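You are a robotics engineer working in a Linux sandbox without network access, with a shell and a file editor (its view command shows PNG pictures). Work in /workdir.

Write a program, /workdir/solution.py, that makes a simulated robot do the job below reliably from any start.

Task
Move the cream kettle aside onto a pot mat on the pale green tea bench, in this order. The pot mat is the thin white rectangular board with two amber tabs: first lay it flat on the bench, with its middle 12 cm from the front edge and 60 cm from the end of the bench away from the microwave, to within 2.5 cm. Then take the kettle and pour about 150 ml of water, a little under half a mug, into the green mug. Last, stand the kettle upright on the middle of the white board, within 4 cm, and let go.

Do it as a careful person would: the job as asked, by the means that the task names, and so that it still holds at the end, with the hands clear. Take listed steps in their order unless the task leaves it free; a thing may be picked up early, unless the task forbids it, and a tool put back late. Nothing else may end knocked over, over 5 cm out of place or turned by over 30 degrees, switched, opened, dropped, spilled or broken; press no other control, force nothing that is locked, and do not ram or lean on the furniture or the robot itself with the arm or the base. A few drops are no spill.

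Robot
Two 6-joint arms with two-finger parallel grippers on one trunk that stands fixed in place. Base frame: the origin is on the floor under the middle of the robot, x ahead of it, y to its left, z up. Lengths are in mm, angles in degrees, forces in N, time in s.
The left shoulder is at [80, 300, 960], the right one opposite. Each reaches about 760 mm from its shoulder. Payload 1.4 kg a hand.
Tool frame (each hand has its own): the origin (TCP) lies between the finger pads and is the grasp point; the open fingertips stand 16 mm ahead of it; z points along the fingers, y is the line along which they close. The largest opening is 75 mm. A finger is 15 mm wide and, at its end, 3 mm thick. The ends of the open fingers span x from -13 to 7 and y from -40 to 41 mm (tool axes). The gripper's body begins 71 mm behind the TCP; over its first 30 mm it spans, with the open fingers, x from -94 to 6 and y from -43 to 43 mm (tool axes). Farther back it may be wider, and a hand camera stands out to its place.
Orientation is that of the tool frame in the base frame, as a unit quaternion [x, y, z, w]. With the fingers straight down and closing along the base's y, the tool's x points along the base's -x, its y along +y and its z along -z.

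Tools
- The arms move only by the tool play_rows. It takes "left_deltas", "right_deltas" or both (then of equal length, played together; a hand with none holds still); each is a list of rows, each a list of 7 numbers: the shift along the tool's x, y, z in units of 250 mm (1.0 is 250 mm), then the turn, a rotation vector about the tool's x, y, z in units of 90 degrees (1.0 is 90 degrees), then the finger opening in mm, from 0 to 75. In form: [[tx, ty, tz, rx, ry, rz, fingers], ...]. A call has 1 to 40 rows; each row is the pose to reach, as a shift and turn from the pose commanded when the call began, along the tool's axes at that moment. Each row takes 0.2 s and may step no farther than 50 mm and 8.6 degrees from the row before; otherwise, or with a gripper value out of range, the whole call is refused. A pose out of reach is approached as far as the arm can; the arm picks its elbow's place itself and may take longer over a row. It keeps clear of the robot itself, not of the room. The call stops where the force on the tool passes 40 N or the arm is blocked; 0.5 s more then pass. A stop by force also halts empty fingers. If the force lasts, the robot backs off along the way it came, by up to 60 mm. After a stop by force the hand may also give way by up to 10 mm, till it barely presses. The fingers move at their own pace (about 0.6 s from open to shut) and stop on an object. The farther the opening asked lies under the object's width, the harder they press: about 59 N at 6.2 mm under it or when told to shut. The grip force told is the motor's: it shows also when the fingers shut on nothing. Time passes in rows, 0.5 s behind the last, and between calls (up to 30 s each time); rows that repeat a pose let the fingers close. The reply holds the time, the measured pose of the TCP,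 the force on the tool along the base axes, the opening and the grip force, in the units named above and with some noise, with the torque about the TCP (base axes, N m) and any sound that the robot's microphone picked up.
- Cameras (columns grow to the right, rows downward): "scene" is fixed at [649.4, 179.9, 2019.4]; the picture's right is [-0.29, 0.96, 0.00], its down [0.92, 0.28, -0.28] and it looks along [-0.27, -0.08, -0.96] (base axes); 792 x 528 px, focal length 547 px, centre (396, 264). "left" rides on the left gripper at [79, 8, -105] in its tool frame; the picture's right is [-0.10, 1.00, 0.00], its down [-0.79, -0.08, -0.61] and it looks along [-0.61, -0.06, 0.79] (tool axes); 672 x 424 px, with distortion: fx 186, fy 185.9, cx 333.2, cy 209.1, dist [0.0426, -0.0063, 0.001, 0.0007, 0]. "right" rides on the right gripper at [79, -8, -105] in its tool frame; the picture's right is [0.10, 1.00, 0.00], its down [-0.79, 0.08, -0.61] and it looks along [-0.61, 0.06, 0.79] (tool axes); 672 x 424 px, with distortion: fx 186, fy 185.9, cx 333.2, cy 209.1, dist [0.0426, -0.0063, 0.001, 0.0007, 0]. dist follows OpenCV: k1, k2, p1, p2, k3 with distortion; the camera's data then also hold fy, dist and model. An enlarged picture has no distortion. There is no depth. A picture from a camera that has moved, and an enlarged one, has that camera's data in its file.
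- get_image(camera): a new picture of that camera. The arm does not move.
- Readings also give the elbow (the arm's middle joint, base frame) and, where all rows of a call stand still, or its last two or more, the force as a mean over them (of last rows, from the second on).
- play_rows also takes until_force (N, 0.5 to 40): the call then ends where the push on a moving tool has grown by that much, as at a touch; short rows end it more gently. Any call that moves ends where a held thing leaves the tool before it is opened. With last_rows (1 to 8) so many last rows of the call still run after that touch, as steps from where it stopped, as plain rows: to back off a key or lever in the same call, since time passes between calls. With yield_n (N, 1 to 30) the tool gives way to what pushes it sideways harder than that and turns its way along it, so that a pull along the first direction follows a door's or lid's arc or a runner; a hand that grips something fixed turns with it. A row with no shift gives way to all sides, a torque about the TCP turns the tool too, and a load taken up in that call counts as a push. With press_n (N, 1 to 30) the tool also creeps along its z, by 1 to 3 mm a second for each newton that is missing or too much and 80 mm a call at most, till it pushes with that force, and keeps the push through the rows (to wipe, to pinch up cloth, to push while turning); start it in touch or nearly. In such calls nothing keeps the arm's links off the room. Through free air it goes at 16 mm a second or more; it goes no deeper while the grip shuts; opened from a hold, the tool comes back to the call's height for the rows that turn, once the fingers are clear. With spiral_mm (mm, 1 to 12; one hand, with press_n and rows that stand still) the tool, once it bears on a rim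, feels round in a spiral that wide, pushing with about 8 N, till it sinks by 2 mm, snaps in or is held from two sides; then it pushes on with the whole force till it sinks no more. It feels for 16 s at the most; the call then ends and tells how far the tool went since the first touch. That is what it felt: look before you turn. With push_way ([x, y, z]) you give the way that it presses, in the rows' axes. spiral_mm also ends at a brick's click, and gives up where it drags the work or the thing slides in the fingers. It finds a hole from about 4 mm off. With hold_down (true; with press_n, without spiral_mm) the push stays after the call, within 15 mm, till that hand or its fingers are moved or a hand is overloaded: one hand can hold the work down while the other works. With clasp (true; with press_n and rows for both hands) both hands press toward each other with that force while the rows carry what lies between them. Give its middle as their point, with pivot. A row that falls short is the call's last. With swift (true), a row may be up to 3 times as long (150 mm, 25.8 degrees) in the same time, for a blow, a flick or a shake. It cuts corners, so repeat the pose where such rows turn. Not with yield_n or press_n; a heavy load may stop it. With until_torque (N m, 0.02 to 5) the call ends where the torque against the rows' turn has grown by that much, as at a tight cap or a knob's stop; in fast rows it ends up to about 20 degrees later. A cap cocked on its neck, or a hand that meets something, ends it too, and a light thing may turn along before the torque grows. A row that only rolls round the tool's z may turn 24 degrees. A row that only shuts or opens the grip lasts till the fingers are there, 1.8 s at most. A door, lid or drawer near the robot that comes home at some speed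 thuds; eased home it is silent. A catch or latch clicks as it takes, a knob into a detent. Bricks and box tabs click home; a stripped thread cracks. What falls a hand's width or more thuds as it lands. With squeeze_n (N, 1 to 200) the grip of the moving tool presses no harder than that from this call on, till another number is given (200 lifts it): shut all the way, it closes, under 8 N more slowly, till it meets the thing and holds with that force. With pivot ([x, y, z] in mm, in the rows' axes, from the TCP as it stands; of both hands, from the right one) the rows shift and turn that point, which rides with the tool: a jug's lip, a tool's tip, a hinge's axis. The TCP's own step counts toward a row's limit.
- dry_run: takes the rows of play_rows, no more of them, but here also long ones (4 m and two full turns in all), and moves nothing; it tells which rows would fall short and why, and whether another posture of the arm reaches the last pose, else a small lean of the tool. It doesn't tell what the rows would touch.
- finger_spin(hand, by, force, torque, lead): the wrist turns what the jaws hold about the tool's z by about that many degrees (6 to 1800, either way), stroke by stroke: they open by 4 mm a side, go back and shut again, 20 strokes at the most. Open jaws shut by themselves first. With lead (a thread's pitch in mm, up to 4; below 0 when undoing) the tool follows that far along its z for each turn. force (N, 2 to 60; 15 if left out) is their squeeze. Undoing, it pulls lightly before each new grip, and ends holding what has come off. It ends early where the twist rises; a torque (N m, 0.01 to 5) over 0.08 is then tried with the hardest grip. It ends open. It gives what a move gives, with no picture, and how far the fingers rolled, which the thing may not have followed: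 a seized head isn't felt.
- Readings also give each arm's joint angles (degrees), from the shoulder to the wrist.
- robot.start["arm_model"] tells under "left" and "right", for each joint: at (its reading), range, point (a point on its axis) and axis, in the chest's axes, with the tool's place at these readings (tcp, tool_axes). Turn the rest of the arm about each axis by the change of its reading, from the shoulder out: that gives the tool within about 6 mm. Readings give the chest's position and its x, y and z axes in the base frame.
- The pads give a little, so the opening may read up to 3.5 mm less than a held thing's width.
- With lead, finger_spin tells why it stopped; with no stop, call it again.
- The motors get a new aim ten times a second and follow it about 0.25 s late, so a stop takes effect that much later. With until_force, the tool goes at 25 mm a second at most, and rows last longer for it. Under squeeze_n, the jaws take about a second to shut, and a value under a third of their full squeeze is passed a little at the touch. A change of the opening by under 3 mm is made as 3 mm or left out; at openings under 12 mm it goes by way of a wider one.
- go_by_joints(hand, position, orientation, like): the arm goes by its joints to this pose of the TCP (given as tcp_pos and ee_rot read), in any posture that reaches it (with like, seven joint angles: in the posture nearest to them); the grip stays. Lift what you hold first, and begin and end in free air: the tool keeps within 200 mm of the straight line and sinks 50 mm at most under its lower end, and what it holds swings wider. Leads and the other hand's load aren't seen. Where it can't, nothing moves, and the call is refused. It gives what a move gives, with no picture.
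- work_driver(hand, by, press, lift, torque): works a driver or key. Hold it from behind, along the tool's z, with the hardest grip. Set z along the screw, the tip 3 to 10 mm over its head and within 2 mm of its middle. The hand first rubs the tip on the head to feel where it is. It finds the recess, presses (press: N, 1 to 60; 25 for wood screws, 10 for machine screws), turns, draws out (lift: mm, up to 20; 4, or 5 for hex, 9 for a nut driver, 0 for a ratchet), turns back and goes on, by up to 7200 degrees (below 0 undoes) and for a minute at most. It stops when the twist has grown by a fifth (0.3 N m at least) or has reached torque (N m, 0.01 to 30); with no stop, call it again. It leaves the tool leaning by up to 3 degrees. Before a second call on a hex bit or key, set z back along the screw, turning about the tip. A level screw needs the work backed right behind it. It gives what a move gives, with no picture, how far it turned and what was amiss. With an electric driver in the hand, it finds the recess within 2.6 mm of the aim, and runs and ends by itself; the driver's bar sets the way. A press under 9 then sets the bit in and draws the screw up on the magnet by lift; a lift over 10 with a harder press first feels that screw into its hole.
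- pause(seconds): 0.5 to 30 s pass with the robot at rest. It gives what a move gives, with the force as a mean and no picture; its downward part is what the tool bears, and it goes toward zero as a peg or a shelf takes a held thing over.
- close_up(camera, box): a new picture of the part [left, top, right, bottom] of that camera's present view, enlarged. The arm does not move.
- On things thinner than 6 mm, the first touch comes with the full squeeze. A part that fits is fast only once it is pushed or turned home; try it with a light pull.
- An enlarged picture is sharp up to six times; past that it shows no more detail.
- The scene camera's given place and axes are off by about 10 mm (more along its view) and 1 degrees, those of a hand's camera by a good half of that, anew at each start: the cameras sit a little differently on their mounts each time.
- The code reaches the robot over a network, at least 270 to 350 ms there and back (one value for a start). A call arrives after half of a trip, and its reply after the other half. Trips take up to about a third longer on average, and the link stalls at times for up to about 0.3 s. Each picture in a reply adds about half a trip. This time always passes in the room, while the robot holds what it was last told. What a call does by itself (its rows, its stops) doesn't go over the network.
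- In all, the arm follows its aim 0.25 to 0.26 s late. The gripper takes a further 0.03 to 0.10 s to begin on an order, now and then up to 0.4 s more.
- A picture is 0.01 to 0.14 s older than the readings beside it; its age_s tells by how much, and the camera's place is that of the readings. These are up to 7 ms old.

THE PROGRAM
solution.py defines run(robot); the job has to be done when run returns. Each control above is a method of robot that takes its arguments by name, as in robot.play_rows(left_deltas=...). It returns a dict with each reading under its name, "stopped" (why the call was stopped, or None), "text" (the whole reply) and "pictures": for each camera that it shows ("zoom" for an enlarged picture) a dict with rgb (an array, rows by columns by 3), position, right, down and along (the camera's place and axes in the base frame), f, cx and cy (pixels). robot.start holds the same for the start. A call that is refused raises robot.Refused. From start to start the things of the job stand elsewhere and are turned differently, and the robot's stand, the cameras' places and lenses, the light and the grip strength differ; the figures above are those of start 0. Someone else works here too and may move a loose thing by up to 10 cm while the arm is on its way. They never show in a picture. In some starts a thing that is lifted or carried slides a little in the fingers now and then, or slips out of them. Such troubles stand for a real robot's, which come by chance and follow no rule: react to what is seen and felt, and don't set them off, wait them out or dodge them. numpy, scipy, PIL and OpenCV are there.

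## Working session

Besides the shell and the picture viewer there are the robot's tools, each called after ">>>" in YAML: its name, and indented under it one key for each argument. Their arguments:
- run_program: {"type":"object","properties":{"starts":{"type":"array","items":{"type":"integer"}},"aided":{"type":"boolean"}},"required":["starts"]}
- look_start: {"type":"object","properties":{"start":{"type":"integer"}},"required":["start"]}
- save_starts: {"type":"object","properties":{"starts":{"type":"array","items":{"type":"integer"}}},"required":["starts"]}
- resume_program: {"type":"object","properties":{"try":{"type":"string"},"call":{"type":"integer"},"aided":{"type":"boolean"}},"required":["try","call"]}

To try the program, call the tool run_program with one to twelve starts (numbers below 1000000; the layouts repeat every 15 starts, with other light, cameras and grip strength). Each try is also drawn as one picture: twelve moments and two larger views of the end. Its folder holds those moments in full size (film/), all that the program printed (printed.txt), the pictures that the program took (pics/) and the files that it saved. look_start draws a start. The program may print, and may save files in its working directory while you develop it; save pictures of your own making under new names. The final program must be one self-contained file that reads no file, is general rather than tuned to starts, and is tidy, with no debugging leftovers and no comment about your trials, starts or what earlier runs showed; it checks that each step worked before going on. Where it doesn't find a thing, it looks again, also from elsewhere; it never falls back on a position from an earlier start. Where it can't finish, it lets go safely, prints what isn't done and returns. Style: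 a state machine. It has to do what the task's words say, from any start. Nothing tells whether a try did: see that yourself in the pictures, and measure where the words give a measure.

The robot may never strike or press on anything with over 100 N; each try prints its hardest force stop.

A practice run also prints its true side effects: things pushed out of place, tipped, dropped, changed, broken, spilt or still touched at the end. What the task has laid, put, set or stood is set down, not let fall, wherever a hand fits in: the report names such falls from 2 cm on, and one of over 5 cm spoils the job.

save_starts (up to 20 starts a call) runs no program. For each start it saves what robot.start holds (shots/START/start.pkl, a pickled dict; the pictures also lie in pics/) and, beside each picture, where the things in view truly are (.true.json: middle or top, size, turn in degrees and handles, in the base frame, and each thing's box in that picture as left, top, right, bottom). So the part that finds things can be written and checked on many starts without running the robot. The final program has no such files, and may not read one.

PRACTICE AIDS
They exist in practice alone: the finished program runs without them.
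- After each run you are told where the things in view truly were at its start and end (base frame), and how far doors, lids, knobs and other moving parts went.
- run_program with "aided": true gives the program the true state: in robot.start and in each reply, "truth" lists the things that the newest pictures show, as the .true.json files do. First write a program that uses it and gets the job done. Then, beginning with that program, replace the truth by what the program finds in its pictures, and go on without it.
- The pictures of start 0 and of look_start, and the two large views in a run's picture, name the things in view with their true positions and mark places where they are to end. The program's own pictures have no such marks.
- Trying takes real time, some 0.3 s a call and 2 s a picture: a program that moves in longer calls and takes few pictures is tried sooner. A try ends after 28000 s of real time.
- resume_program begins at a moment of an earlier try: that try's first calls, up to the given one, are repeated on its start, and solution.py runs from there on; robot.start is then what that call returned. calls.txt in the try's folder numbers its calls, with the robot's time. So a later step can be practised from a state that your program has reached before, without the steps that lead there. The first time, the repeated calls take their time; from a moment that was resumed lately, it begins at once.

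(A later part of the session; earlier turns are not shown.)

>>> run_program:
  starts: [100,101,102,103,104,105,106,107,108,109]

```text
start 100: the program ran to its end; ended at 204 s after 78 calls; force stops 0; side effects: none; picture: runs/052_start100/film.png
truly, at the start (base frame, mm): place mat blank middle [500.0, -113.0, 902.0], turned -90.0 degrees; tea bench top [608.0, 200.0, 900.0], turned -90.0 degrees; kettle middle [688.0, 187.0, 1014.0], turned -90.0 degrees; mug middle [472.0, 335.0, 947.0], turned 75.0 degrees; teaspoon middle [416.0, -420.0, 907.0], turned -90.0 degrees; microwave timer dial middle [438.0, 517.0, 997.0], turned to 0.0 degrees (shut 0.0, open 300.0); microwave power dial middle [438.0, 517.0, 1094.0], turned to 180.0 degrees (shut 0.0, open 180.0); kitchen scale tare button middle [488.0, -455.0, 919.0], slid to -0.0 (shut 0.0, open 2.0); kettle switch middle [591.0, 163.0, 938.0], turned to 0.0 degrees (shut 0.0, open 14.0); kitchen scale middle [574.0, -400.0, 909.0], turned -90.0 degrees; tea bench first drawer middle [511.0, 530.0, 797.0], slid to 0.0 (shut 0.0, open 320.0); kettle lid middle [689.0, 215.0, 1115.0], turned to -0.0 degrees (shut 0.0, open 82.0); kettle base middle [688.0, 218.0, 911.0], turned -90.0 degrees
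truly, at the end (base frame, mm): place mat blank middle [456.0, 44.0, 902.0], turned -91.0 degrees; tea bench top [608.0, 200.0, 900.0], turned -90.0 degrees; kettle middle [449.0, 15.0, 1002.0], turned -97.0 degrees; mug middle [472.0, 335.0, 947.0], turned 75.0 degrees; kettle switch middle [350.0, 2.0, 926.0], turned to 0.0 degrees (shut 0.0, open 14.0); kettle lid middle [453.0, 43.0, 1103.0], turned to -0.0 degrees (shut 0.0, open 82.0); teaspoon middle [416.0, -420.0, 907.0], turned -90.0 degrees; kitchen scale tare button middle [488.0, -455.0, 919.0], slid to -0.0 (shut 0.0, open 2.0); toaster cancel button middle [589.0, -70.0, 938.0], slid to -0.0 (shut 0.0, open 2.0); toaster browning dial middle [586.0, -130.0, 938.0], turned to 100.0 degrees (shut 0.0, open 250.0); tea bench second drawer middle [511.0, -130.0, 797.0], slid to 0.0 (shut 0.0, open 320.0); kitchen scale middle [574.0, -400.0, 909.0], turned -90.0 degrees; toaster lever middle [695.0, -100.0, 1026.0], slid to -0.0 (shut 0.0, open 76.0); toaster middle [726.0, -100.0, 995.0], turned -90.0 degrees
truly, parts that move: microwave timer dial turns from 0 (shut) to 300 (open) degrees: 0 at the start, 0 to 0 on the way, 0 at the end; microwave power dial turns from 0 (shut) to 180 (open) degrees: 180 at the start, 180 to 180 on the way, 180 at the end; kitchen scale tare button slides from 0 (shut) to 2 (open) mm: -0 at the start, -0 to -0 on the way, -0 at the end; kettle switch turns from 0 (shut) to 14 (open) degrees: 0 at the start, 0 to 0 on the way, 0 at the end; tea bench first drawer slides from 0 (shut) to 320 (open) mm: 0 at the start, 0 to 0 on the way, 0 at the end; kettle lid turns from 0 (shut) to 82 (open) degrees: -0 at the start, -0 to -0 on the way, -0 at the end; toaster browning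 dial turns from 0 (shut) to 250 (open) degrees: 100 at the start, 100 to 100 on the way, 100 at the end; toaster cancel button slides from 0 (shut) to 2 (open) mm: -0 at the start, -0 to -0 on the way, -0 at the end
All done.

start 101: the program ran to its end; ended at 224 s after 85 calls; force stops 0; side effects: none; picture: runs/052_start101/film.png
truly, at the start (base frame, mm): place mat blank middle [419.0, -180.0, 902.0], turned -90.0 degrees; tea bench top [608.0, 100.0, 900.0], turned -90.0 degrees; kettle middle [688.0, 87.0, 1014.0], turned -90.0 degrees; mug middle [445.0, 179.0, 947.0], turned 7.0 degrees; teaspoon middle [370.0, -460.0, 907.0], turned -90.0 degrees; microwave power dial middle [438.0, 417.0, 1094.0], turned to 180.0 degrees (shut 0.0, open 180.0); kitchen scale tare button middle [442.0, -495.0, 919.0], slid to -0.0 (shut 0.0, open 2.0); kitchen scale middle [528.0, -440.0, 909.0], turned -90.0 degrees; tea bench first drawer middle [511.0, 430.0, 797.0], slid to 0.0 (shut 0.0, open 320.0); kettle switch middle [591.0, 63.0, 938.0], turned to 0.0 degrees (shut 0.0, open 14.0); microwave door middle [466.0, 646.0, 1041.0], turned to 0.0 degrees (shut 0.0, open 100.0); tea bench second drawer middle [511.0, -230.0, 797.0], slid to 0.0 (shut 0.0, open 320.0); toaster browning dial middle [540.0, -170.0, 938.0], turned to 100.0 degrees (shut 0.0, open 250.0); kitchen door lever middle [-31.0, 563.0, 1021.0], turned to -0.0 degrees (shut 0.0, open 40.0); kettle lid middle [689.0, 115.0, 1115.0], turned to -0.0 degrees (shut 0.0, open 82.0); kettle base middle [688.0, 118.0, 911.0], turned -90.0 degrees
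truly, at the end (base frame, mm): place mat blank middle [449.0, -55.0, 902.0], turned -90.0 degrees; tea bench top [608.0, 100.0, 900.0], turned -90.0 degrees; kettle middle [443.0, -81.0, 1002.0], turned -96.0 degrees; mug middle [445.0, 179.0, 947.0], turned 7.0 degrees; kettle switch middle [344.0, -94.0, 926.0], turned to 0.0 degrees (shut 0.0, open 14.0); kettle lid middle [447.0, -53.0, 1103.0], turned to -0.0 degrees (shut 0.0, open 82.0); teaspoon middle [370.0, -460.0, 907.0], turned -90.0 degrees; kitchen scale tare button middle [442.0, -495.0, 919.0], slid to -0.0 (shut 0.0, open 2.0); toaster browning dial middle [540.0, -170.0, 938.0], turned to 100.0 degrees (shut 0.0, open 250.0); toaster cancel button middle [543.0, -110.0, 938.0], slid to -0.0 (shut 0.0, open 2.0); kitchen scale middle [528.0, -440.0, 909.0], turned -90.0 degrees; tea bench second drawer middle [511.0, -230.0, 797.0], slid to 0.0 (shut 0.0, open 320.0); toaster lever middle [649.0, -140.0, 1026.0], slid to -0.0 (shut 0.0, open 76.0); toaster middle [680.0, -140.0, 995.0], turned -90.0 degrees
truly, parts that move: microwave power dial turns from 0 (shut) to 180 (open) degrees: 180 at the start, 180 to 180 on the way, 180 at the end; kitchen scale tare button slides from 0 (shut) to 2 (open) mm: -0 at the start, -0 to -0 on the way, -0 at the end; tea bench first drawer slides from 0 (shut) to 320 (open) mm: 0 at the start, 0 to 0 on the way, 0 at the end; kettle switch turns from 0 (shut) to 14 (open) degrees: 0 at the start, 0 to 0 on the way, 0 at the end; microwave door turns from 0 (shut) to 100 (open) degrees: 0 at the start, 0 to 0 on the way, 0 at the end; tea bench second drawer slides from 0 (shut) to 320 (open) mm: 0 at the start, 0 to 0 on the way, 0 at the end; toaster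 browning dial turns from 0 (shut) to 250 (open) degrees: 100 at the start, 100 to 100 on the way, 100 at the end; kitchen door lever turns from 0 (shut) to 40 (open) degrees: -0 at the start, -0 to -0 on the way, -0 at the end
All done.

start 102: the program ran to its end; ended at 106 s after 46 calls; force stops 0; side effects: toaster was pushed out of place; toaster is still touched; picture: runs/052_start102/film.png
truly, at the start (base frame, mm): place mat blank middle [383.0, -130.0, 902.0], turned -90.0 degrees; tea bench top [608.0, 100.0, 900.0], turned -90.0 degrees; kettle middle [688.0, 87.0, 1014.0], turned -90.0 degrees; mug middle [425.0, 200.0, 947.0], turned 108.0 degrees; microwave timer dial middle [438.0, 417.0, 997.0], turned to 0.0 degrees (shut 0.0, open 300.0); teaspoon middle [370.0, -458.0, 907.0], turned -90.0 degrees; microwave power dial middle [438.0, 417.0, 1094.0], turned to 180.0 degrees (shut 0.0, open 180.0); kitchen scale tare button middle [442.0, -493.0, 919.0], slid to -0.0 (shut 0.0, open 2.0); kitchen scale middle [528.0, -438.0, 909.0], turned -90.0 degrees; tea bench first drawer middle [511.0, 430.0, 797.0], slid to 0.0 (shut 0.0, open 320.0); microwave door middle [466.0, 646.0, 1041.0], turned to 0.0 degrees (shut 0.0, open 100.0); kettle switch middle [591.0, 63.0, 938.0], turned to 0.0 degrees (shut 0.0, open 14.0); tea bench second drawer middle [511.0, -230.0, 797.0], slid to 0.0 (shut 0.0, open 320.0); toaster browning dial middle [540.0, -168.0, 938.0], turned to 100.0 degrees (shut 0.0, open 250.0); kettle lid middle [689.0, 115.0, 1115.0], turned to -0.0 degrees (shut 0.0, open 82.0); kettle base middle [688.0, 118.0, 911.0], turned -90.0 degrees
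truly, at the end (base frame, mm): place mat blank middle [448.0, -38.0, 902.0], turned -90.0 degrees; tea bench top [608.0, 100.0, 900.0], turned -90.0 degrees; kettle middle [722.0, 51.0, 1021.0], turned -74.0 degrees; mug middle [425.0, 200.0, 947.0], turned 108.0 degrees; kettle switch middle [636.0, 1.0, 945.0], turned to 0.0 degrees (shut 0.0, open 14.0); toaster lever middle [685.0, -170.0, 1026.0], slid to -0.0 (shut 0.0, open 76.0); toaster middle [716.0, -174.0, 995.0], turned -99.0 degrees; kettle lid middle [714.0, 78.0, 1122.0], turned to -0.0 degrees (shut 0.0, open 82.0); kettle base middle [688.0, 118.0, 911.0], turned -90.0 degrees; teaspoon middle [370.0, -458.0, 907.0], turned -90.0 degrees; toaster browning dial middle [572.0, -183.0, 938.0], turned to 100.0 degrees (shut 0.0, open 250.0); kitchen scale tare button middle [442.0, -493.0, 919.0], slid to -0.0 (shut 0.0, open 2.0); mug middle [768.0, -298.0, 947.0], turned 30.0 degrees; kitchen scale middle [528.0, -438.0, 909.0], turned -90.0 degrees; tea bench second drawer middle [511.0, -230.0, 797.0], slid to 0.0 (shut 0.0, open 320.0)
truly, parts that move: microwave timer dial turns from 0 (shut) to 300 (open) degrees: 0 at the start, 0 to 0 on the way, 0 at the end; microwave power dial turns from 0 (shut) to 180 (open) degrees: 180 at the start, 180 to 180 on the way, 180 at the end; kitchen scale tare button slides from 0 (shut) to 2 (open) mm: -0 at the start, -0 to -0 on the way, -0 at the end; tea bench first drawer slides from 0 (shut) to 320 (open) mm: 0 at the start, 0 to 0 on the way, 0 at the end; microwave door turns from 0 (shut) to 100 (open) degrees: 0 at the start, 0 to 0 on the way, 0 at the end; kettle switch turns from 0 (shut) to 14 (open) degrees: 0 at the start, 0 to 0 on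 the way, 0 at the end; tea bench second drawer slides from 0 (shut) to 320 (open) mm: 0 at the start, 0 to 0 on the way, 0 at the end; toaster browning dial turns from 0 (shut) to 250 (open) degrees: 100 at the start, 100 to 100 on the way, 100 at the end
Step 'lift' failed: the kettle slipped out.
Step 'approach' failed: the left arm does not reach [ 768.  -36. 1034.].
Not done: pour the water; stand the kettle on the mat.

start 103: the program ran to its end; ended at 201 s after 76 calls; force stops 0; side effects: none; picture: runs/052_start103/film.png
truly, at the start (base frame, mm): place mat blank middle [472.0, -237.0, 902.0], turned -90.0 degrees; tea bench top [608.0, 100.0, 900.0], turned -90.0 degrees; kettle middle [688.0, 87.0, 1014.0], turned -90.0 degrees; mug middle [447.0, 234.0, 947.0], turned 135.0 degrees; microwave timer dial middle [438.0, 417.0, 997.0], turned to 0.0 degrees (shut 0.0, open 300.0); microwave power dial middle [438.0, 417.0, 1094.0], turned to 180.0 degrees (shut 0.0, open 180.0); teaspoon middle [417.0, -520.0, 907.0], turned -90.0 degrees; kitchen scale tare button middle [489.0, -555.0, 919.0], slid to -0.0 (shut 0.0, open 2.0); tea bench first drawer middle [511.0, 430.0, 797.0], slid to 0.0 (shut 0.0, open 320.0); kitchen scale middle [575.0, -500.0, 909.0], turned -90.0 degrees; microwave door middle [466.0, 646.0, 1041.0], turned to 0.0 degrees (shut 0.0, open 100.0); kettle switch middle [591.0, 63.0, 938.0], turned to 0.0 degrees (shut 0.0, open 14.0); tea bench second drawer middle [511.0, -230.0, 797.0], slid to 0.0 (shut 0.0, open 320.0); toaster browning dial middle [587.0, -230.0, 938.0], turned to 100.0 degrees (shut 0.0, open 250.0); kettle lid middle [689.0, 115.0, 1115.0], turned to -0.0 degrees (shut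 0.0, open 82.0); kettle base middle [688.0, 118.0, 911.0], turned -90.0 degrees
truly, at the end (base frame, mm): place mat blank middle [451.0, -45.0, 902.0], turned -91.0 degrees; tea bench top [608.0, 100.0, 900.0], turned -90.0 degrees; kettle middle [450.0, -73.0, 1002.0], turned -91.0 degrees; mug middle [447.0, 234.0, 947.0], turned 135.0 degrees; kettle switch middle [353.0, -95.0, 926.0], turned to 0.0 degrees (shut 0.0, open 14.0); kettle lid middle [451.0, -45.0, 1103.0], turned to -0.0 degrees (shut 0.0, open 82.0); teaspoon middle [417.0, -520.0, 907.0], turned -90.0 degrees; toaster cancel button middle [590.0, -170.0, 938.0], slid to -0.0 (shut 0.0, open 2.0); toaster browning dial middle [587.0, -230.0, 938.0], turned to 100.0 degrees (shut 0.0, open 250.0); kitchen scale tare button middle [489.0, -555.0, 919.0], slid to -0.0 (shut 0.0, open 2.0); tea bench second drawer middle [511.0, -230.0, 797.0], slid to 0.0 (shut 0.0, open 320.0); kitchen scale middle [575.0, -500.0, 909.0], turned -90.0 degrees; toaster lever middle [696.0, -200.0, 1026.0], slid to -0.0 (shut 0.0, open 76.0); toaster middle [727.0, -200.0, 995.0], turned -90.0 degrees
truly, parts that move: microwave timer dial turns from 0 (shut) to 300 (open) degrees: 0 at the start, 0 to 0 on the way, 0 at the end; microwave power dial turns from 0 (shut) to 180 (open) degrees: 180 at the start, 180 to 180 on the way, 180 at the end; kitchen scale tare button slides from 0 (shut) to 2 (open) mm: -0 at the start, -0 to -0 on the way, -0 at the end; tea bench first drawer slides from 0 (shut) to 320 (open) mm: 0 at the start, 0 to 0 on the way, 0 at the end; microwave door turns from 0 (shut) to 100 (open) degrees: 0 at the start, 0 to 0 on the way, 0 at the end; kettle switch turns from 0 (shut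) to 14 (open) degrees: 0 at the start, 0 to 0 on the way, 0 at the end; tea bench second drawer slides from 0 (shut) to 320 (open) mm: 0 at the start, 0 to 0 on the way, 0 at the end; toaster browning dial turns from 0 (shut) to 250 (open) degrees: 100 at the start, 100 to 100 on the way, 100 at the end
All done.

start 104: the program ran to its end; ended at 201 s after 79 calls; force stops 0; side effects: none; picture: runs/052_start104/film.png
truly, at the start (base frame, mm): place mat blank middle [395.0, -211.0, 902.0], turned -90.0 degrees; tea bench top [608.0, 150.0, 900.0], turned -90.0 degrees; kettle middle [688.0, 137.0, 1014.0], turned -90.0 degrees; mug middle [494.0, 305.0, 947.0], turned -66.0 degrees; teaspoon middle [402.0, -470.0, 907.0], turned -90.0 degrees; microwave timer dial middle [438.0, 467.0, 997.0], turned to 0.0 degrees (shut 0.0, open 300.0); microwave power dial middle [438.0, 467.0, 1094.0], turned to 180.0 degrees (shut 0.0, open 180.0); kitchen scale tare button middle [474.0, -505.0, 919.0], slid to -0.0 (shut 0.0, open 2.0); kitchen scale middle [560.0, -450.0, 909.0], turned -90.0 degrees; kettle switch middle [591.0, 113.0, 938.0], turned to 0.0 degrees (shut 0.0, open 14.0); tea bench first drawer middle [511.0, 480.0, 797.0], slid to 0.0 (shut 0.0, open 320.0); kettle lid middle [689.0, 165.0, 1115.0], turned to -0.0 degrees (shut 0.0, open 82.0); kettle base middle [688.0, 168.0, 911.0], turned -90.0 degrees; microwave door middle [466.0, 696.0, 1041.0], turned to 0.0 degrees (shut 0.0, open 100.0)
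truly, at the end (base frame, mm): place mat blank middle [444.0, 10.0, 902.0], turned -91.0 degrees; tea bench top [608.0, 150.0, 900.0], turned -90.0 degrees; kettle middle [440.0, -12.0, 1002.0], turned -96.0 degrees; mug middle [494.0, 305.0, 947.0], turned -66.0 degrees; kettle switch middle [342.0, -26.0, 926.0], turned to 0.0 degrees (shut 0.0, open 14.0); kettle lid middle [444.0, 16.0, 1103.0], turned to -0.0 degrees (shut 0.0, open 82.0); teaspoon middle [402.0, -470.0, 907.0], turned -90.0 degrees; kitchen scale tare button middle [474.0, -505.0, 919.0], slid to -0.0 (shut 0.0, open 2.0); toaster cancel button middle [575.0, -120.0, 938.0], slid to -0.0 (shut 0.0, open 2.0); toaster browning dial middle [572.0, -180.0, 938.0], turned to 100.0 degrees (shut 0.0, open 250.0); tea bench second drawer middle [511.0, -180.0, 797.0], slid to 0.0 (shut 0.0, open 320.0); kitchen scale middle [560.0, -450.0, 909.0], turned -90.0 degrees; toaster lever middle [681.0, -150.0, 1026.0], slid to -0.0 (shut 0.0, open 76.0); toaster middle [712.0, -150.0, 995.0], turned -90.0 degrees
truly, parts that move: microwave timer dial turns from 0 (shut) to 300 (open) degrees: 0 at the start, 0 to 0 on the way, 0 at the end; microwave power dial turns from 0 (shut) to 180 (open) degrees: 180 at the start, 180 to 180 on the way, 180 at the end; kitchen scale tare button slides from 0 (shut) to 2 (open) mm: -0 at the start, -0 to -0 on the way, -0 at the end; kettle switch turns from 0 (shut) to 14 (open) degrees: 0 at the start, 0 to 0 on the way, 0 at the end; tea bench first drawer slides from 0 (shut) to 320 (open) mm: 0 at the start, 0 to 0 on the way, 0 at the end; kettle lid turns from 0 (shut) to 82 (open) degrees: -0 at the start, -0 to -0 on the way, -0 at the end; microwave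 door turns from 0 (shut) to 100 (open) degrees: 0 at the start, 0 to 0 on the way, 0 at the end; toaster browning dial turns from 0 (shut) to 250 (open) degrees: 100 at the start, 100 to 100 on the way, 100 at the end
All done.

start 105: the program ran to its end; ended at 340 s after 127 calls; force stops 0; side effects: none; picture: runs/052_start105/film.png
truly, at the start (base frame, mm): place mat blank middle [381.0, -196.0, 902.0], turned -90.0 degrees; tea bench top [608.0, 200.0, 900.0], turned -90.0 degrees; kettle middle [688.0, 187.0, 1014.0], turned -90.0 degrees; mug middle [435.0, 381.0, 947.0], turned 84.0 degrees; teaspoon middle [343.0, -420.0, 907.0], turned -90.0 degrees; kitchen scale tare button middle [415.0, -455.0, 919.0], slid to -0.0 (shut 0.0, open 2.0); microwave timer dial middle [438.0, 517.0, 997.0], turned to 0.0 degrees (shut 0.0, open 300.0); microwave power dial middle [438.0, 517.0, 1094.0], turned to 180.0 degrees (shut 0.0, open 180.0); kitchen scale middle [501.0, -400.0, 909.0], turned -90.0 degrees; kettle switch middle [591.0, 163.0, 938.0], turned to 0.0 degrees (shut 0.0, open 14.0); tea bench first drawer middle [511.0, 530.0, 797.0], slid to 0.0 (shut 0.0, open 320.0); kettle lid middle [689.0, 215.0, 1115.0], turned to -0.0 degrees (shut 0.0, open 82.0); kettle base middle [688.0, 218.0, 911.0], turned -90.0 degrees; toaster browning dial middle [513.0, -130.0, 938.0], turned to 100.0 degrees (shut 0.0, open 250.0); toaster cancel button middle [516.0, -70.0, 938.0], slid to -0.0 (shut 0.0, open 2.0)
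truly, at the end (base frame, mm): place mat blank middle [453.0, 52.0, 902.0], turned -91.0 degrees; tea bench top [608.0, 200.0, 900.0], turned -90.0 degrees; kettle middle [440.0, 20.0, 1002.0], turned -98.0 degrees; mug middle [435.0, 381.0, 947.0], turned 84.0 degrees; kettle switch middle [341.0, 10.0, 926.0], turned to 0.0 degrees (shut 0.0, open 14.0); kettle lid middle [444.0, 48.0, 1103.0], turned to -0.0 degrees (shut 0.0, open 82.0); teaspoon middle [343.0, -420.0, 907.0], turned -90.0 degrees; kitchen scale tare button middle [415.0, -455.0, 919.0], slid to -0.0 (shut 0.0, open 2.0); toaster cancel button middle [516.0, -70.0, 938.0], slid to -0.0 (shut 0.0, open 2.0); toaster browning dial middle [513.0, -130.0, 938.0], turned to 100.0 degrees (shut 0.0, open 250.0); kitchen scale middle [501.0, -400.0, 909.0], turned -90.0 degrees; toaster lever middle [622.0, -100.0, 1026.0], slid to -0.0 (shut 0.0, open 76.0); tea bench second drawer middle [511.0, -130.0, 797.0], slid to 0.0 (shut 0.0, open 320.0); toaster middle [653.0, -100.0, 995.0], turned -90.0 degrees
truly, parts that move: kitchen scale tare button slides from 0 (shut) to 2 (open) mm: -0 at the start, -0 to -0 on the way, -0 at the end; microwave timer dial turns from 0 (shut) to 300 (open) degrees: 0 at the start, 0 to 0 on the way, 0 at the end; microwave power dial turns from 0 (shut) to 180 (open) degrees: 180 at the start, 180 to 180 on the way, 180 at the end; kettle switch turns from 0 (shut) to 14 (open) degrees: 0 at the start, 0 to 0 on the way, 0 at the end; tea bench first drawer slides from 0 (shut) to 320 (open) mm: 0 at the start, 0 to 0 on the way, 0 at the end; kettle lid turns from 0 (shut) to 82 (open) degrees: -0 at the start, -0 to -0 on the way, -0 at the end; toaster browning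 dial turns from 0 (shut) to 250 (open) degrees: 100 at the start, 100 to 100 on the way, 100 at the end; toaster cancel button slides from 0 (shut) to 2 (open) mm: -0 at the start, -0 to -0 on the way, -0 at the end
All done.

start 106: the program ran to its end; ended at 293 s after 114 calls; force stops 0; side effects: none; picture: runs/052_start106/film.png
truly, at the start (base frame, mm): place mat blank middle [446.0, -35.0, 902.0], turned -90.0 degrees; tea bench top [608.0, 250.0, 900.0], turned -90.0 degrees; kettle middle [688.0, 237.0, 1014.0], turned -90.0 degrees; mug middle [474.0, 459.0, 947.0], turned 50.0 degrees; teaspoon middle [370.0, -340.0, 907.0], turned -90.0 degrees; kitchen scale tare button middle [442.0, -375.0, 919.0], slid to -0.0 (shut 0.0, open 2.0); microwave timer dial middle [438.0, 566.0, 997.0], turned to 0.0 degrees (shut 0.0, open 300.0); microwave power dial middle [438.0, 566.0, 1094.0], turned to 180.0 degrees (shut 0.0, open 180.0); kettle switch middle [591.0, 213.0, 938.0], turned to 0.0 degrees (shut 0.0, open 14.0); kitchen scale middle [528.0, -320.0, 909.0], turned -90.0 degrees; toaster cancel button middle [543.0, 10.0, 938.0], slid to -0.0 (shut 0.0, open 2.0); kettle lid middle [689.0, 265.0, 1115.0], turned to -0.0 degrees (shut 0.0, open 82.0); kettle base middle [688.0, 268.0, 911.0], turned -90.0 degrees; tea bench first drawer middle [511.0, 580.0, 797.0], slid to 0.0 (shut 0.0, open 320.0); toaster browning dial middle [540.0, -50.0, 938.0], turned to 100.0 degrees (shut 0.0, open 250.0)
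truly, at the end (base frame, mm): place mat blank middle [457.0, 100.0, 902.0], turned -90.0 degrees; tea bench top [608.0, 250.0, 900.0], turned -90.0 degrees; kettle middle [447.0, 74.0, 1002.0], turned -100.0 degrees; mug middle [474.0, 459.0, 947.0], turned 51.0 degrees; kettle switch middle [348.0, 68.0, 926.0], turned to 0.0 degrees (shut 0.0, open 14.0); kettle lid middle [453.0, 102.0, 1103.0], turned to -0.0 degrees (shut 0.0, open 82.0); teaspoon middle [370.0, -340.0, 907.0], turned -90.0 degrees; toaster cancel button middle [543.0, 10.0, 938.0], slid to -0.0 (shut 0.0, open 2.0); toaster browning dial middle [540.0, -50.0, 938.0], turned to 100.0 degrees (shut 0.0, open 250.0); kitchen scale tare button middle [442.0, -375.0, 919.0], slid to -0.0 (shut 0.0, open 2.0); tea bench second drawer middle [511.0, -80.0, 797.0], slid to 0.0 (shut 0.0, open 320.0); toaster lever middle [649.0, -20.0, 1026.0], slid to -0.0 (shut 0.0, open 76.0); kitchen scale middle [528.0, -320.0, 909.0], turned -90.0 degrees; toaster middle [680.0, -20.0, 995.0], turned -90.0 degrees
truly, parts that move: kitchen scale tare button slides from 0 (shut) to 2 (open) mm: -0 at the start, -0 to -0 on the way, -0 at the end; microwave timer dial turns from 0 (shut) to 300 (open) degrees: 0 at the start, 0 to 0 on the way, 0 at the end; microwave power dial turns from 0 (shut) to 180 (open) degrees: 180 at the start, 180 to 180 on the way, 180 at the end; kettle switch turns from 0 (shut) to 14 (open) degrees: 0 at the start, 0 to 0 on the way, 0 at the end; toaster cancel button slides from 0 (shut) to 2 (open) mm: -0 at the start, -0 to -0 on the way, -0 at the end; kettle lid turns from 0 (shut) to 82 (open) degrees: -0 at the start, -0 to -0 on the way, -0 at the end; tea bench first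 drawer slides from 0 (shut) to 320 (open) mm: 0 at the start, 0 to 0 on the way, 0 at the end; toaster browning dial turns from 0 (shut) to 250 (open) degrees: 100 at the start, 100 to 100 on the way, 100 at the end
All done.

start 107: the program ran to its end; ended at 232 s after 90 calls; force stops 0; side effects: none; picture: runs/052_start107/film.png
truly, at the start (base frame, mm): place mat blank middle [417.0, -126.0, 902.0], turned -90.0 degrees; tea bench top [608.0, 200.0, 900.0], turned -90.0 degrees; kettle middle [688.0, 187.0, 1014.0], turned -90.0 degrees; mug middle [421.0, 360.0, 947.0], turned 23.0 degrees; teaspoon middle [409.0, -420.0, 907.0], turned -90.0 degrees; microwave timer dial middle [438.0, 517.0, 997.0], turned to 0.0 degrees (shut 0.0, open 300.0); microwave power dial middle [438.0, 517.0, 1094.0], turned to 180.0 degrees (shut 0.0, open 180.0); kitchen scale tare button middle [481.0, -455.0, 919.0], slid to -0.0 (shut 0.0, open 2.0); kettle switch middle [591.0, 163.0, 938.0], turned to 0.0 degrees (shut 0.0, open 14.0); kitchen scale middle [567.0, -400.0, 909.0], turned -90.0 degrees; tea bench first drawer middle [511.0, 530.0, 797.0], slid to 0.0 (shut 0.0, open 320.0); kettle lid middle [689.0, 215.0, 1115.0], turned to -0.0 degrees (shut 0.0, open 82.0); kettle base middle [688.0, 218.0, 911.0], turned -90.0 degrees
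truly, at the end (base frame, mm): place mat blank middle [451.0, 39.0, 902.0], turned -91.0 degrees; tea bench top [608.0, 200.0, 900.0], turned -90.0 degrees; kettle middle [442.0, 15.0, 1002.0], turned -96.0 degrees; mug middle [421.0, 360.0, 947.0], turned 23.0 degrees; kettle switch middle [343.0, 2.0, 926.0], turned to 0.0 degrees (shut 0.0, open 14.0); kettle lid middle [445.0, 42.0, 1103.0], turned to -0.0 degrees (shut 0.0, open 82.0); teaspoon middle [409.0, -420.0, 907.0], turned -90.0 degrees; kitchen scale tare button middle [481.0, -455.0, 919.0], slid to -0.0 (shut 0.0, open 2.0); toaster cancel button middle [582.0, -70.0, 938.0], slid to -0.0 (shut 0.0, open 2.0); toaster browning dial middle [579.0, -130.0, 938.0], turned to 100.0 degrees (shut 0.0, open 250.0); tea bench second drawer middle [511.0, -130.0, 797.0], slid to 0.0 (shut 0.0, open 320.0); kitchen scale middle [567.0, -400.0, 909.0], turned -90.0 degrees; toaster lever middle [688.0, -100.0, 1026.0], slid to -0.0 (shut 0.0, open 76.0); toaster middle [719.0, -100.0, 995.0], turned -90.0 degrees
truly, parts that move: microwave timer dial turns from 0 (shut) to 300 (open) degrees: 0 at the start, 0 to 0 on the way, 0 at the end; microwave power dial turns from 0 (shut) to 180 (open) degrees: 180 at the start, 180 to 180 on the way, 180 at the end; kitchen scale tare button slides from 0 (shut) to 2 (open) mm: -0 at the start, -0 to -0 on the way, -0 at the end; kettle switch turns from 0 (shut) to 14 (open) degrees: 0 at the start, 0 to 0 on the way, 0 at the end; tea bench first drawer slides from 0 (shut) to 320 (open) mm: 0 at the start, 0 to 0 on the way, 0 at the end; kettle lid turns from 0 (shut) to 82 (open) degrees: -0 at the start, -0 to -0 on the way, -0 at the end; toaster browning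 dial turns from 0 (shut) to 250 (open) degrees: 100 at the start, 100 to 100 on the way, 100 at the end; toaster cancel button slides from 0 (shut) to 2 (open) mm: -0 at the start, -0 to -0 on the way, -0 at the end
All done.

start 108: the program ran to its end; ended at 380 s after 153 calls; force stops 0; side effects: none; picture: runs/052_start108/film.png
truly, at the start (base frame, mm): place mat blank middle [436.0, -195.0, 902.0], turned -90.0 degrees; tea bench top [608.0, 100.0, 900.0], turned -90.0 degrees; kettle middle [688.0, 87.0, 1014.0], turned -90.0 degrees; mug middle [488.0, 242.0, 947.0], turned -6.0 degrees; microwave timer dial middle [438.0, 417.0, 997.0], turned to 0.0 degrees (shut 0.0, open 300.0); teaspoon middle [370.0, -461.0, 907.0], turned -90.0 degrees; microwave power dial middle [438.0, 417.0, 1094.0], turned to 180.0 degrees (shut 0.0, open 180.0); kitchen scale tare button middle [442.0, -496.0, 919.0], slid to -0.0 (shut 0.0, open 2.0); kitchen scale middle [528.0, -441.0, 909.0], turned -90.0 degrees; tea bench first drawer middle [511.0, 430.0, 797.0], slid to 0.0 (shut 0.0, open 320.0); microwave door middle [466.0, 646.0, 1041.0], turned to 0.0 degrees (shut 0.0, open 100.0); kettle switch middle [591.0, 63.0, 938.0], turned to 0.0 degrees (shut 0.0, open 14.0); kitchen door lever middle [-31.0, 563.0, 1021.0], turned to -0.0 degrees (shut 0.0, open 40.0); tea bench second drawer middle [511.0, -230.0, 797.0], slid to 0.0 (shut 0.0, open 320.0); toaster browning dial middle [540.0, -171.0, 938.0], turned to 100.0 degrees (shut 0.0, open 250.0); kettle lid middle [689.0, 115.0, 1115.0], turned to -0.0 degrees (shut 0.0, open 82.0)
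truly, at the end (base frame, mm): place mat blank middle [443.0, -41.0, 902.0], turned -74.0 degrees; tea bench top [608.0, 100.0, 900.0], turned -90.0 degrees; kettle middle [430.0, -59.0, 1002.0], turned -96.0 degrees; mug middle [488.0, 242.0, 947.0], turned -6.0 degrees; kettle switch middle [331.0, -73.0, 926.0], turned to 0.0 degrees (shut 0.0, open 14.0); kettle lid middle [433.0, -31.0, 1103.0], turned to -0.0 degrees (shut 0.0, open 82.0); teaspoon middle [370.0, -461.0, 907.0], turned -90.0 degrees; kitchen scale tare button middle [442.0, -496.0, 919.0], slid to -0.0 (shut 0.0, open 2.0); toaster browning dial middle [540.0, -171.0, 938.0], turned to 100.0 degrees (shut 0.0, open 250.0); toaster cancel button middle [543.0, -111.0, 938.0], slid to -0.0 (shut 0.0, open 2.0); kitchen scale middle [528.0, -441.0, 909.0], turned -90.0 degrees; tea bench second drawer middle [511.0, -230.0, 797.0], slid to 0.0 (shut 0.0, open 320.0); toaster lever middle [649.0, -141.0, 1026.0], slid to -0.0 (shut 0.0, open 76.0); toaster middle [680.0, -141.0, 995.0], turned -90.0 degrees
truly, parts that move: microwave timer dial turns from 0 (shut) to 300 (open) degrees: 0 at the start, 0 to 0 on the way, 0 at the end; microwave power dial turns from 0 (shut) to 180 (open) degrees: 180 at the start, 180 to 180 on the way, 180 at the end; kitchen scale tare button slides from 0 (shut) to 2 (open) mm: -0 at the start, -0 to -0 on the way, -0 at the end; tea bench first drawer slides from 0 (shut) to 320 (open) mm: 0 at the start, 0 to 0 on the way, 0 at the end; microwave door turns from 0 (shut) to 100 (open) degrees: 0 at the start, 0 to 0 on the way, 0 at the end; kettle switch turns from 0 (shut) to 14 (open) degrees: 0 at the start, 0 to 6.1 on the way, 0 at the end; kitchen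 door lever turns from 0 (shut) to 40 (open) degrees: -0 at the start, -0 to -0 on the way, -0 at the end; tea bench second drawer slides from 0 (shut) to 320 (open) mm: 0 at the start, 0 to 0 on the way, 0 at the end
All done.

start 109: the program ran to its end; ended at 208 s after 81 calls; force stops 0; side effects: none; picture: runs/052_start109/film.png
truly, at the start (base frame, mm): place mat blank middle [389.0, -240.0, 902.0], turned -90.0 degrees; tea bench top [608.0, 100.0, 900.0], turned -90.0 degrees; kettle middle [688.0, 87.0, 1014.0], turned -90.0 degrees; mug middle [418.0, 216.0, 947.0], turned 9.0 degrees; microwave timer dial middle [438.0, 417.0, 997.0], turned to 0.0 degrees (shut 0.0, open 300.0); microwave power dial middle [438.0, 417.0, 1094.0], turned to 180.0 degrees (shut 0.0, open 180.0); teaspoon middle [370.0, -546.0, 907.0], turned -90.0 degrees; kitchen scale middle [528.0, -526.0, 909.0], turned -90.0 degrees; tea bench first drawer middle [511.0, 430.0, 797.0], slid to 0.0 (shut 0.0, open 320.0); toaster browning dial middle [540.0, -256.0, 938.0], turned to 100.0 degrees (shut 0.0, open 250.0); microwave door middle [466.0, 646.0, 1041.0], turned to 0.0 degrees (shut 0.0, open 100.0); kettle switch middle [591.0, 63.0, 938.0], turned to 0.0 degrees (shut 0.0, open 14.0); toaster cancel button middle [543.0, -196.0, 938.0], slid to -0.0 (shut 0.0, open 2.0); tea bench second drawer middle [511.0, -230.0, 797.0], slid to 0.0 (shut 0.0, open 320.0); kitchen door lever middle [-31.0, 563.0, 1021.0], turned to -0.0 degrees (shut 0.0, open 40.0); kettle lid middle [689.0, 115.0, 1115.0], turned to -0.0 degrees (shut 0.0, open 82.0)
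truly, at the end (base frame, mm): place mat blank middle [443.0, -54.0, 902.0], turned -91.0 degrees; tea bench top [608.0, 100.0, 900.0], turned -90.0 degrees; kettle middle [428.0, -76.0, 1002.0], turned -104.0 degrees; mug middle [418.0, 216.0, 947.0], turned 9.0 degrees; kettle switch middle [329.0, -76.0, 926.0], turned to 0.0 degrees (shut 0.0, open 14.0); kettle lid middle [435.0, -49.0, 1103.0], turned to -0.0 degrees (shut 0.0, open 82.0); teaspoon middle [370.0, -546.0, 907.0], turned -90.0 degrees; kitchen scale tare button middle [442.0, -581.0, 919.0], slid to -0.0 (shut 0.0, open 2.0); toaster browning dial middle [540.0, -256.0, 938.0], turned to 100.0 degrees (shut 0.0, open 250.0); kitchen scale middle [528.0, -526.0, 909.0], turned -90.0 degrees; tea bench second drawer middle [511.0, -230.0, 797.0], slid to 0.0 (shut 0.0, open 320.0); toaster lever middle [649.0, -226.0, 1026.0], slid to -0.0 (shut 0.0, open 76.0); toaster middle [680.0, -226.0, 995.0], turned -90.0 degrees
truly, parts that move: microwave timer dial turns from 0 (shut) to 300 (open) degrees: 0 at the start, 0 to 0 on the way, 0 at the end; microwave power dial turns from 0 (shut) to 180 (open) degrees: 180 at the start, 180 to 180 on the way, 180 at the end; tea bench first drawer slides from 0 (shut) to 320 (open) mm: 0 at the start, 0 to 0 on the way, 0 at the end; toaster browning dial turns from 0 (shut) to 250 (open) degrees: 100 at the start, 100 to 100 on the way, 100 at the end; microwave door turns from 0 (shut) to 100 (open) degrees: 0 at the start, 0 to 0 on the way, 0 at the end; kettle switch turns from 0 (shut) to 14 (open) degrees: 0 at the start, 0 to 0 on the way, 0 at the end; toaster cancel button slides from 0 (shut) to 2 (open) mm: -0 at the start, -0 to -0 on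 the way, -0 at the end; tea bench second drawer slides from 0 (shut) to 320 (open) mm: 0 at the start, 0 to 0 on the way, 0 at the end
All done.
```

View /workdir/runs/052_start102/film.png

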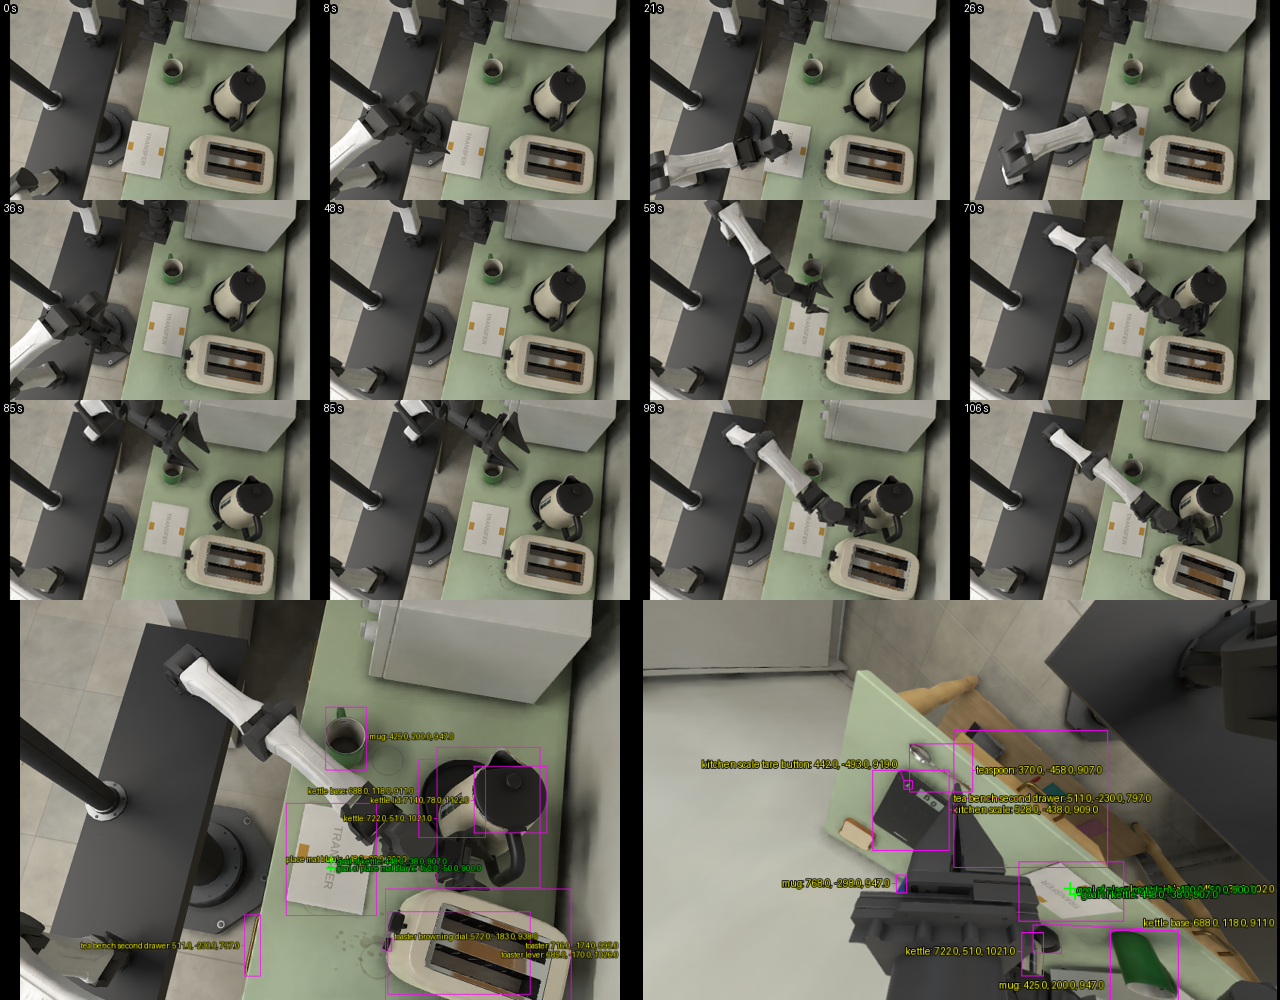

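```bash
cd /workdir; ls runs/052_start102 runs/052_start102/film runs/052_start102/pics | grep -v json | tr '\n' ' '; cut -c1-200 runs/052_start102/calls.txt
```

```text
runs/052_start102: calls.txt film film.png pics printed.txt solution.py  runs/052_start102/film: 00_0s.png 01_8s.png 02_21s.png 03_26s.png 04_36s.png 05_48s.png 06_58s.png 07_70s.png 08_85s.png 09_85s.png 10_98s.png 11_106s.png  runs/052_start102/pics: 000_left.png 000_right.png 000_scene.png 003_scene.png 004_right.png 008_scene.png 017_scene.png 018_right.png 021_scene.png 022_scene.png 025_left.png 027_left.png 030_left.png 037_left.png 044_scene.png 047_left.png 053_left.png 059_left.png 1 7.2 s play_rows
2 7.5 s get_image
3 8.1 s get_image
4 18.1 s play_rows
5 20.6 s play_rows
6 20.9 s get_image
7 24.8 s play_rows
8 26.5 s play_rows
9 27.6 s play_rows
10 29.0 s play_rows
11 30.7 s play_rows
12 35.4 s play_rows
13 35.7 s get_image
14 36.3 s get_image
15 47.6 s play_rows
16 48.0 s get_image
17 48.9 s get_image
18 58.0 s play_rows
19 58.4 s get_image
20 61.6 s play_rows
21 61.9 s get_image
22 64.3 s play_rows
23 64.7 s get_image
24 66.9 s play_rows
25 68.0 s play_rows
26 69.2 s play_rows
27 70.4 s play_rows
28 72.6 s play_rows
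29 73.0 s get_image
30 77.9 s play_rows
31 79.3 s play_rows
32 81.2 s play_rows
33 84.5 s play_rows
34 85.0 s get_image
35 92.4 s play_rows
36 92.8 s get_image
37 95.8 s play_rows
38 96.8 s play_rows
39 97.9 s play_rows
40 99.0 s play_rows
41 99.4 s get_image
42 101.7 s play_rows
43 102.8 s play_rows
44 103.9 s play_rows
45 104.9 s play_rows
46 105.3 s get_image
```

View /workdir/runs/052_start108/film.png

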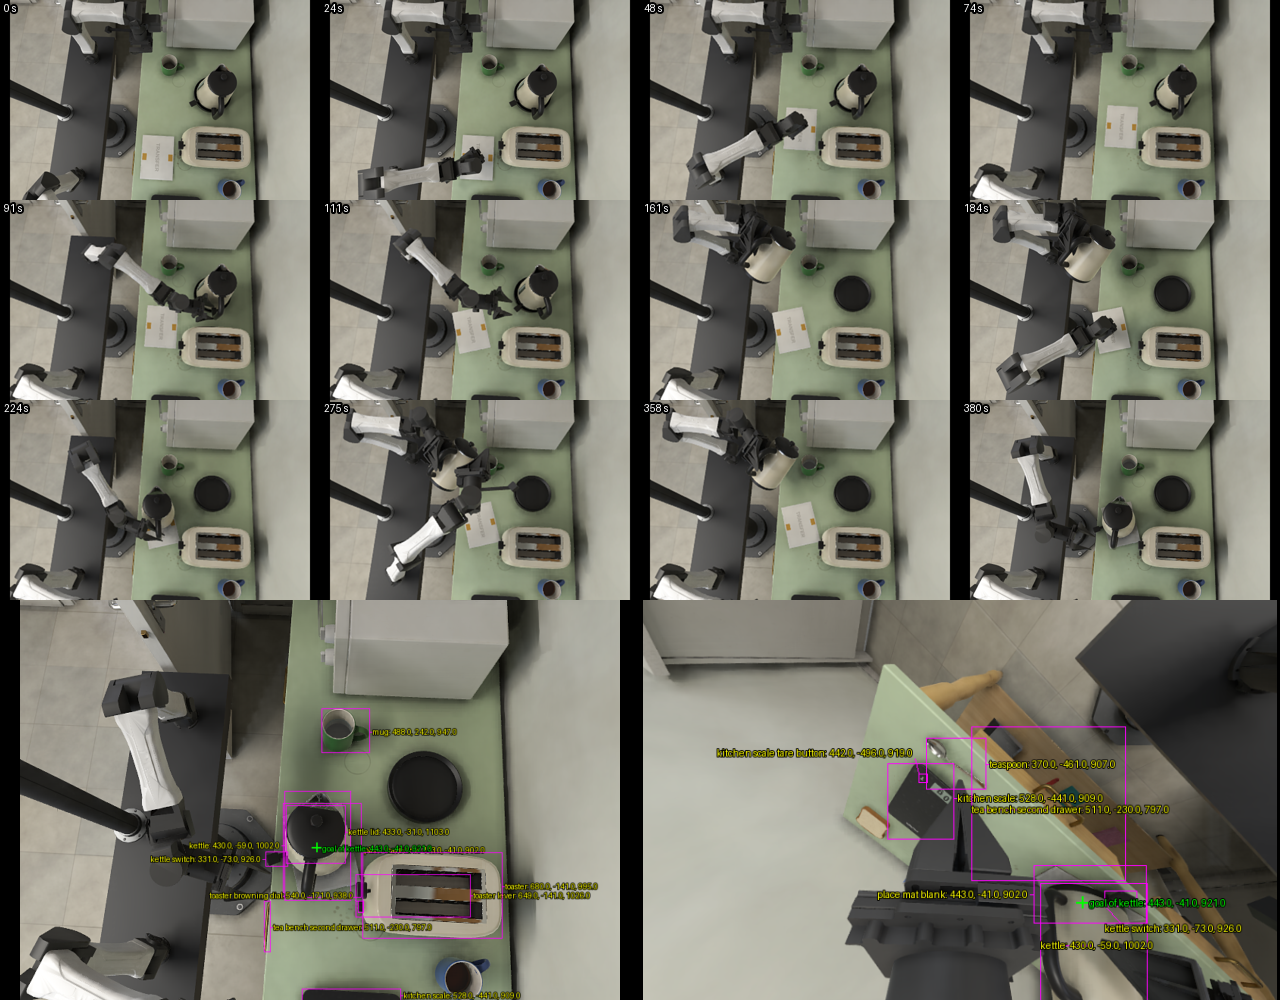

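```bash
cd /workdir; for s in 105 106 108; do echo == $s; cat runs/052_start$s/printed.txt; awk '{printf "%s:%s%s ", $1,$2,substr($4,1,1)}' runs/052_start$s/calls.txt; echo; done
```

```text
== 105
All done.
1:7.3p 2:7.7g 3:8.3g 4:20.8p 5:23.3p 6:23.7g 7:30.1p 8:31.9p 9:33.4p 10:35.1p 11:40.0p 12:40.4g 13:40.9g 14:52.0p 15:54.5p 16:54.9g 17:56.9p 18:58.6p 19:60.2p 20:61.9p 21:67.0p 22:67.4g 23:67.9g 24:79.9p 25:80.2g 26:81.1g 27:90.1p 28:90.5g 29:93.6p 30:93.9g 31:96.3p 32:96.7g 33:98.8p 34:101.1p 35:101.5g 36:110.7p 37:112.0p 38:112.3g 39:122.5p 40:124.1p 41:124.5g 42:125.0c 43:125.6c 44:135.5p 45:137.2p 46:137.5g 47:141.2p 48:142.3p 49:142.7g 50:152.9p 51:154.2p 52:154.6g 53:155.2c 54:155.7c 55:158.5p 56:158.9c 57:159.4c 58:160.7c 59:161.6c 60:169.7p 61:170.0c 62:170.5c 63:172.0c 64:172.7c 65:180.8p 66:181.1c 67:181.7c 68:183.0c 69:183.8c 70:191.8p 71:192.2c 72:192.7c 73:194.1c 74:194.8c 75:202.9p 76:203.3c 77:203.8c 78:205.2c 79:213.2p 80:213.6c 81:214.1c 82:224.0p 83:225.2p 84:225.6g 85:234.3p 86:234.6c 87:242.3p 88:243.8p 89:245.7p 90:248.8p 91:249.2g 92:254.8p 93:255.1g 94:257.3p 95:257.6g 96:260.0p 97:260.4g 98:262.5p 99:264.6p 100:265.0g 101:274.2p 102:275.6p 103:276.6p 104:277.0g 105:287.1p 106:288.8p 107:289.2g 108:289.7c 109:290.3c 110:293.4p 111:293.7c 112:294.2c 113:295.5c 114:303.4p 115:303.8c 116:304.3c 117:305.8c 118:315.1p 119:316.8p 120:317.1g 121:325.6p 122:326.0c 123:333.1p 124:334.6p 125:336.5p 126:339.6p 127:339.9g 
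== 106
All done.
1:7.2p 2:7.5g 3:8.1g 4:18.8p 5:21.2p 6:21.7g 7:25.6p 8:27.5p 9:28.6p 10:30.3p 11:31.9p 12:37.1p 13:37.4g 14:37.9g 15:49.9p 16:50.3g 17:51.1g 18:60.1p 19:60.4g 20:63.6p 21:64.0g 22:66.3p 23:66.7g 24:68.8p 25:70.9p 26:71.3g 27:80.3p 28:81.6p 29:82.6p 30:83.7p 31:84.7p 32:85.1g 33:95.2p 34:97.7p 35:98.0g 36:98.5c 37:99.0c 38:108.8p 39:111.5p 40:111.8g 41:114.1g 42:121.9p 43:122.2c 44:129.1p 45:130.7p 46:132.6p 47:135.9p 48:136.2g 49:141.6p 50:142.0g 51:144.4p 52:144.8g 53:147.1p 54:147.5g 55:149.6p 56:151.9p 57:152.2g 58:161.3p 59:162.6p 60:163.8p 61:164.8p 62:165.9p 63:166.2g 64:176.3p 65:178.8p 66:179.1g 67:179.6c 68:180.1c 69:183.1p 70:183.4c 71:183.9c 72:185.3c 73:185.9c 74:193.8p 75:194.2c 76:194.6c 77:196.1c 78:196.8c 79:204.6p 80:205.0c 81:205.5c 82:206.9c 83:207.7c 84:215.5p 85:215.9c 86:216.5c 87:217.8c 88:218.5c 89:226.3p 90:226.7c 91:227.2c 92:228.5c 93:236.4p 94:236.8c 95:237.3c 96:238.6c 97:246.5p 98:246.8c 99:247.3c 100:248.6c 101:256.5p 102:256.9c 103:257.4c 104:258.7c 105:268.0p 106:270.4p 107:270.8g 108:279.2p 109:279.7c 110:286.4p 111:287.9p 112:289.7p 113:292.8p 114:293.1g 
== 108
All done.
1:7.4p 2:7.7g 3:8.1g 4:20.8p 5:23.2p 6:23.6g 7:27.3p 8:28.7p 9:30.1p 10:31.8p 11:36.5p 12:36.8g 13:37.3g 14:47.7p 15:50.1p 16:50.4g 17:52.3p 18:53.9p 19:55.3p 20:57.0p 21:61.6p 22:61.9g 23:62.4g 24:74.3p 25:74.6g 26:75.4g 27:84.9p 28:85.2g 29:88.2p 30:88.5g 31:90.9p 32:91.2g 33:93.2p 34:94.4p 35:95.5p 36:96.8p 37:99.0p 38:100.4p 39:102.2p 40:105.5p 41:105.8g 42:111.3p 43:111.7g 44:114.6p 45:114.9g 46:117.4p 47:118.4p 48:118.7g 49:120.8p 50:121.8p 51:122.8p 52:123.8p 53:125.9p 54:126.2g 55:135.4p 56:136.7p 57:137.7p 58:138.0g 59:148.1p 60:149.7p 61:150.0g 62:150.5c 63:151.0c 64:160.8p 65:162.4p 66:162.7g 67:164.4p 68:170.4p 69:170.8g 70:171.2g 71:181.5p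 72:183.9p 73:184.2g 74:187.0p 75:188.4p 76:189.8p 77:191.6p 78:196.4p 79:196.7g 80:197.2g 81:208.8p 82:215.8p 83:216.1c 84:223.5p 85:224.9p 86:226.8p 87:229.8p 88:230.1g 89:235.9p 90:236.2g 91:238.6p 92:238.9g 93:241.2p 94:241.5g 95:243.6p 96:244.6p 97:245.6p 98:246.6p 99:248.8p 100:249.1g 101:258.3p 102:259.5p 103:260.5p 104:260.9g 105:270.5p 106:270.8g 107:271.2c 108:271.7c 109:274.8p 110:275.1c 111:275.5c 112:276.9c 113:277.6c 114:285.6p 115:285.9c 116:286.3c 117:287.6c 118:288.2c 119:296.0p 120:296.3c 121:296.8c 122:298.1c 123:298.9c 124:306.7p 125:307.0c 126:307.5c 127:308.7c 128:309.3c 129:317.2p 130:317.5c 131:318.0c 132:319.3c 133:327.1p 134:327.4c 135:327.9c 136:329.2c 137:337.0p 138:337.3c 139:337.8c 140:339.1c 141:346.9p 142:347.2c 143:347.7c 144:349.1c 145:357.9p 146:358.3g 147:366.6p 148:366.9c 149:373.6p 150:375.0p 151:376.8p 152:379.8p 153:380.1g 
```

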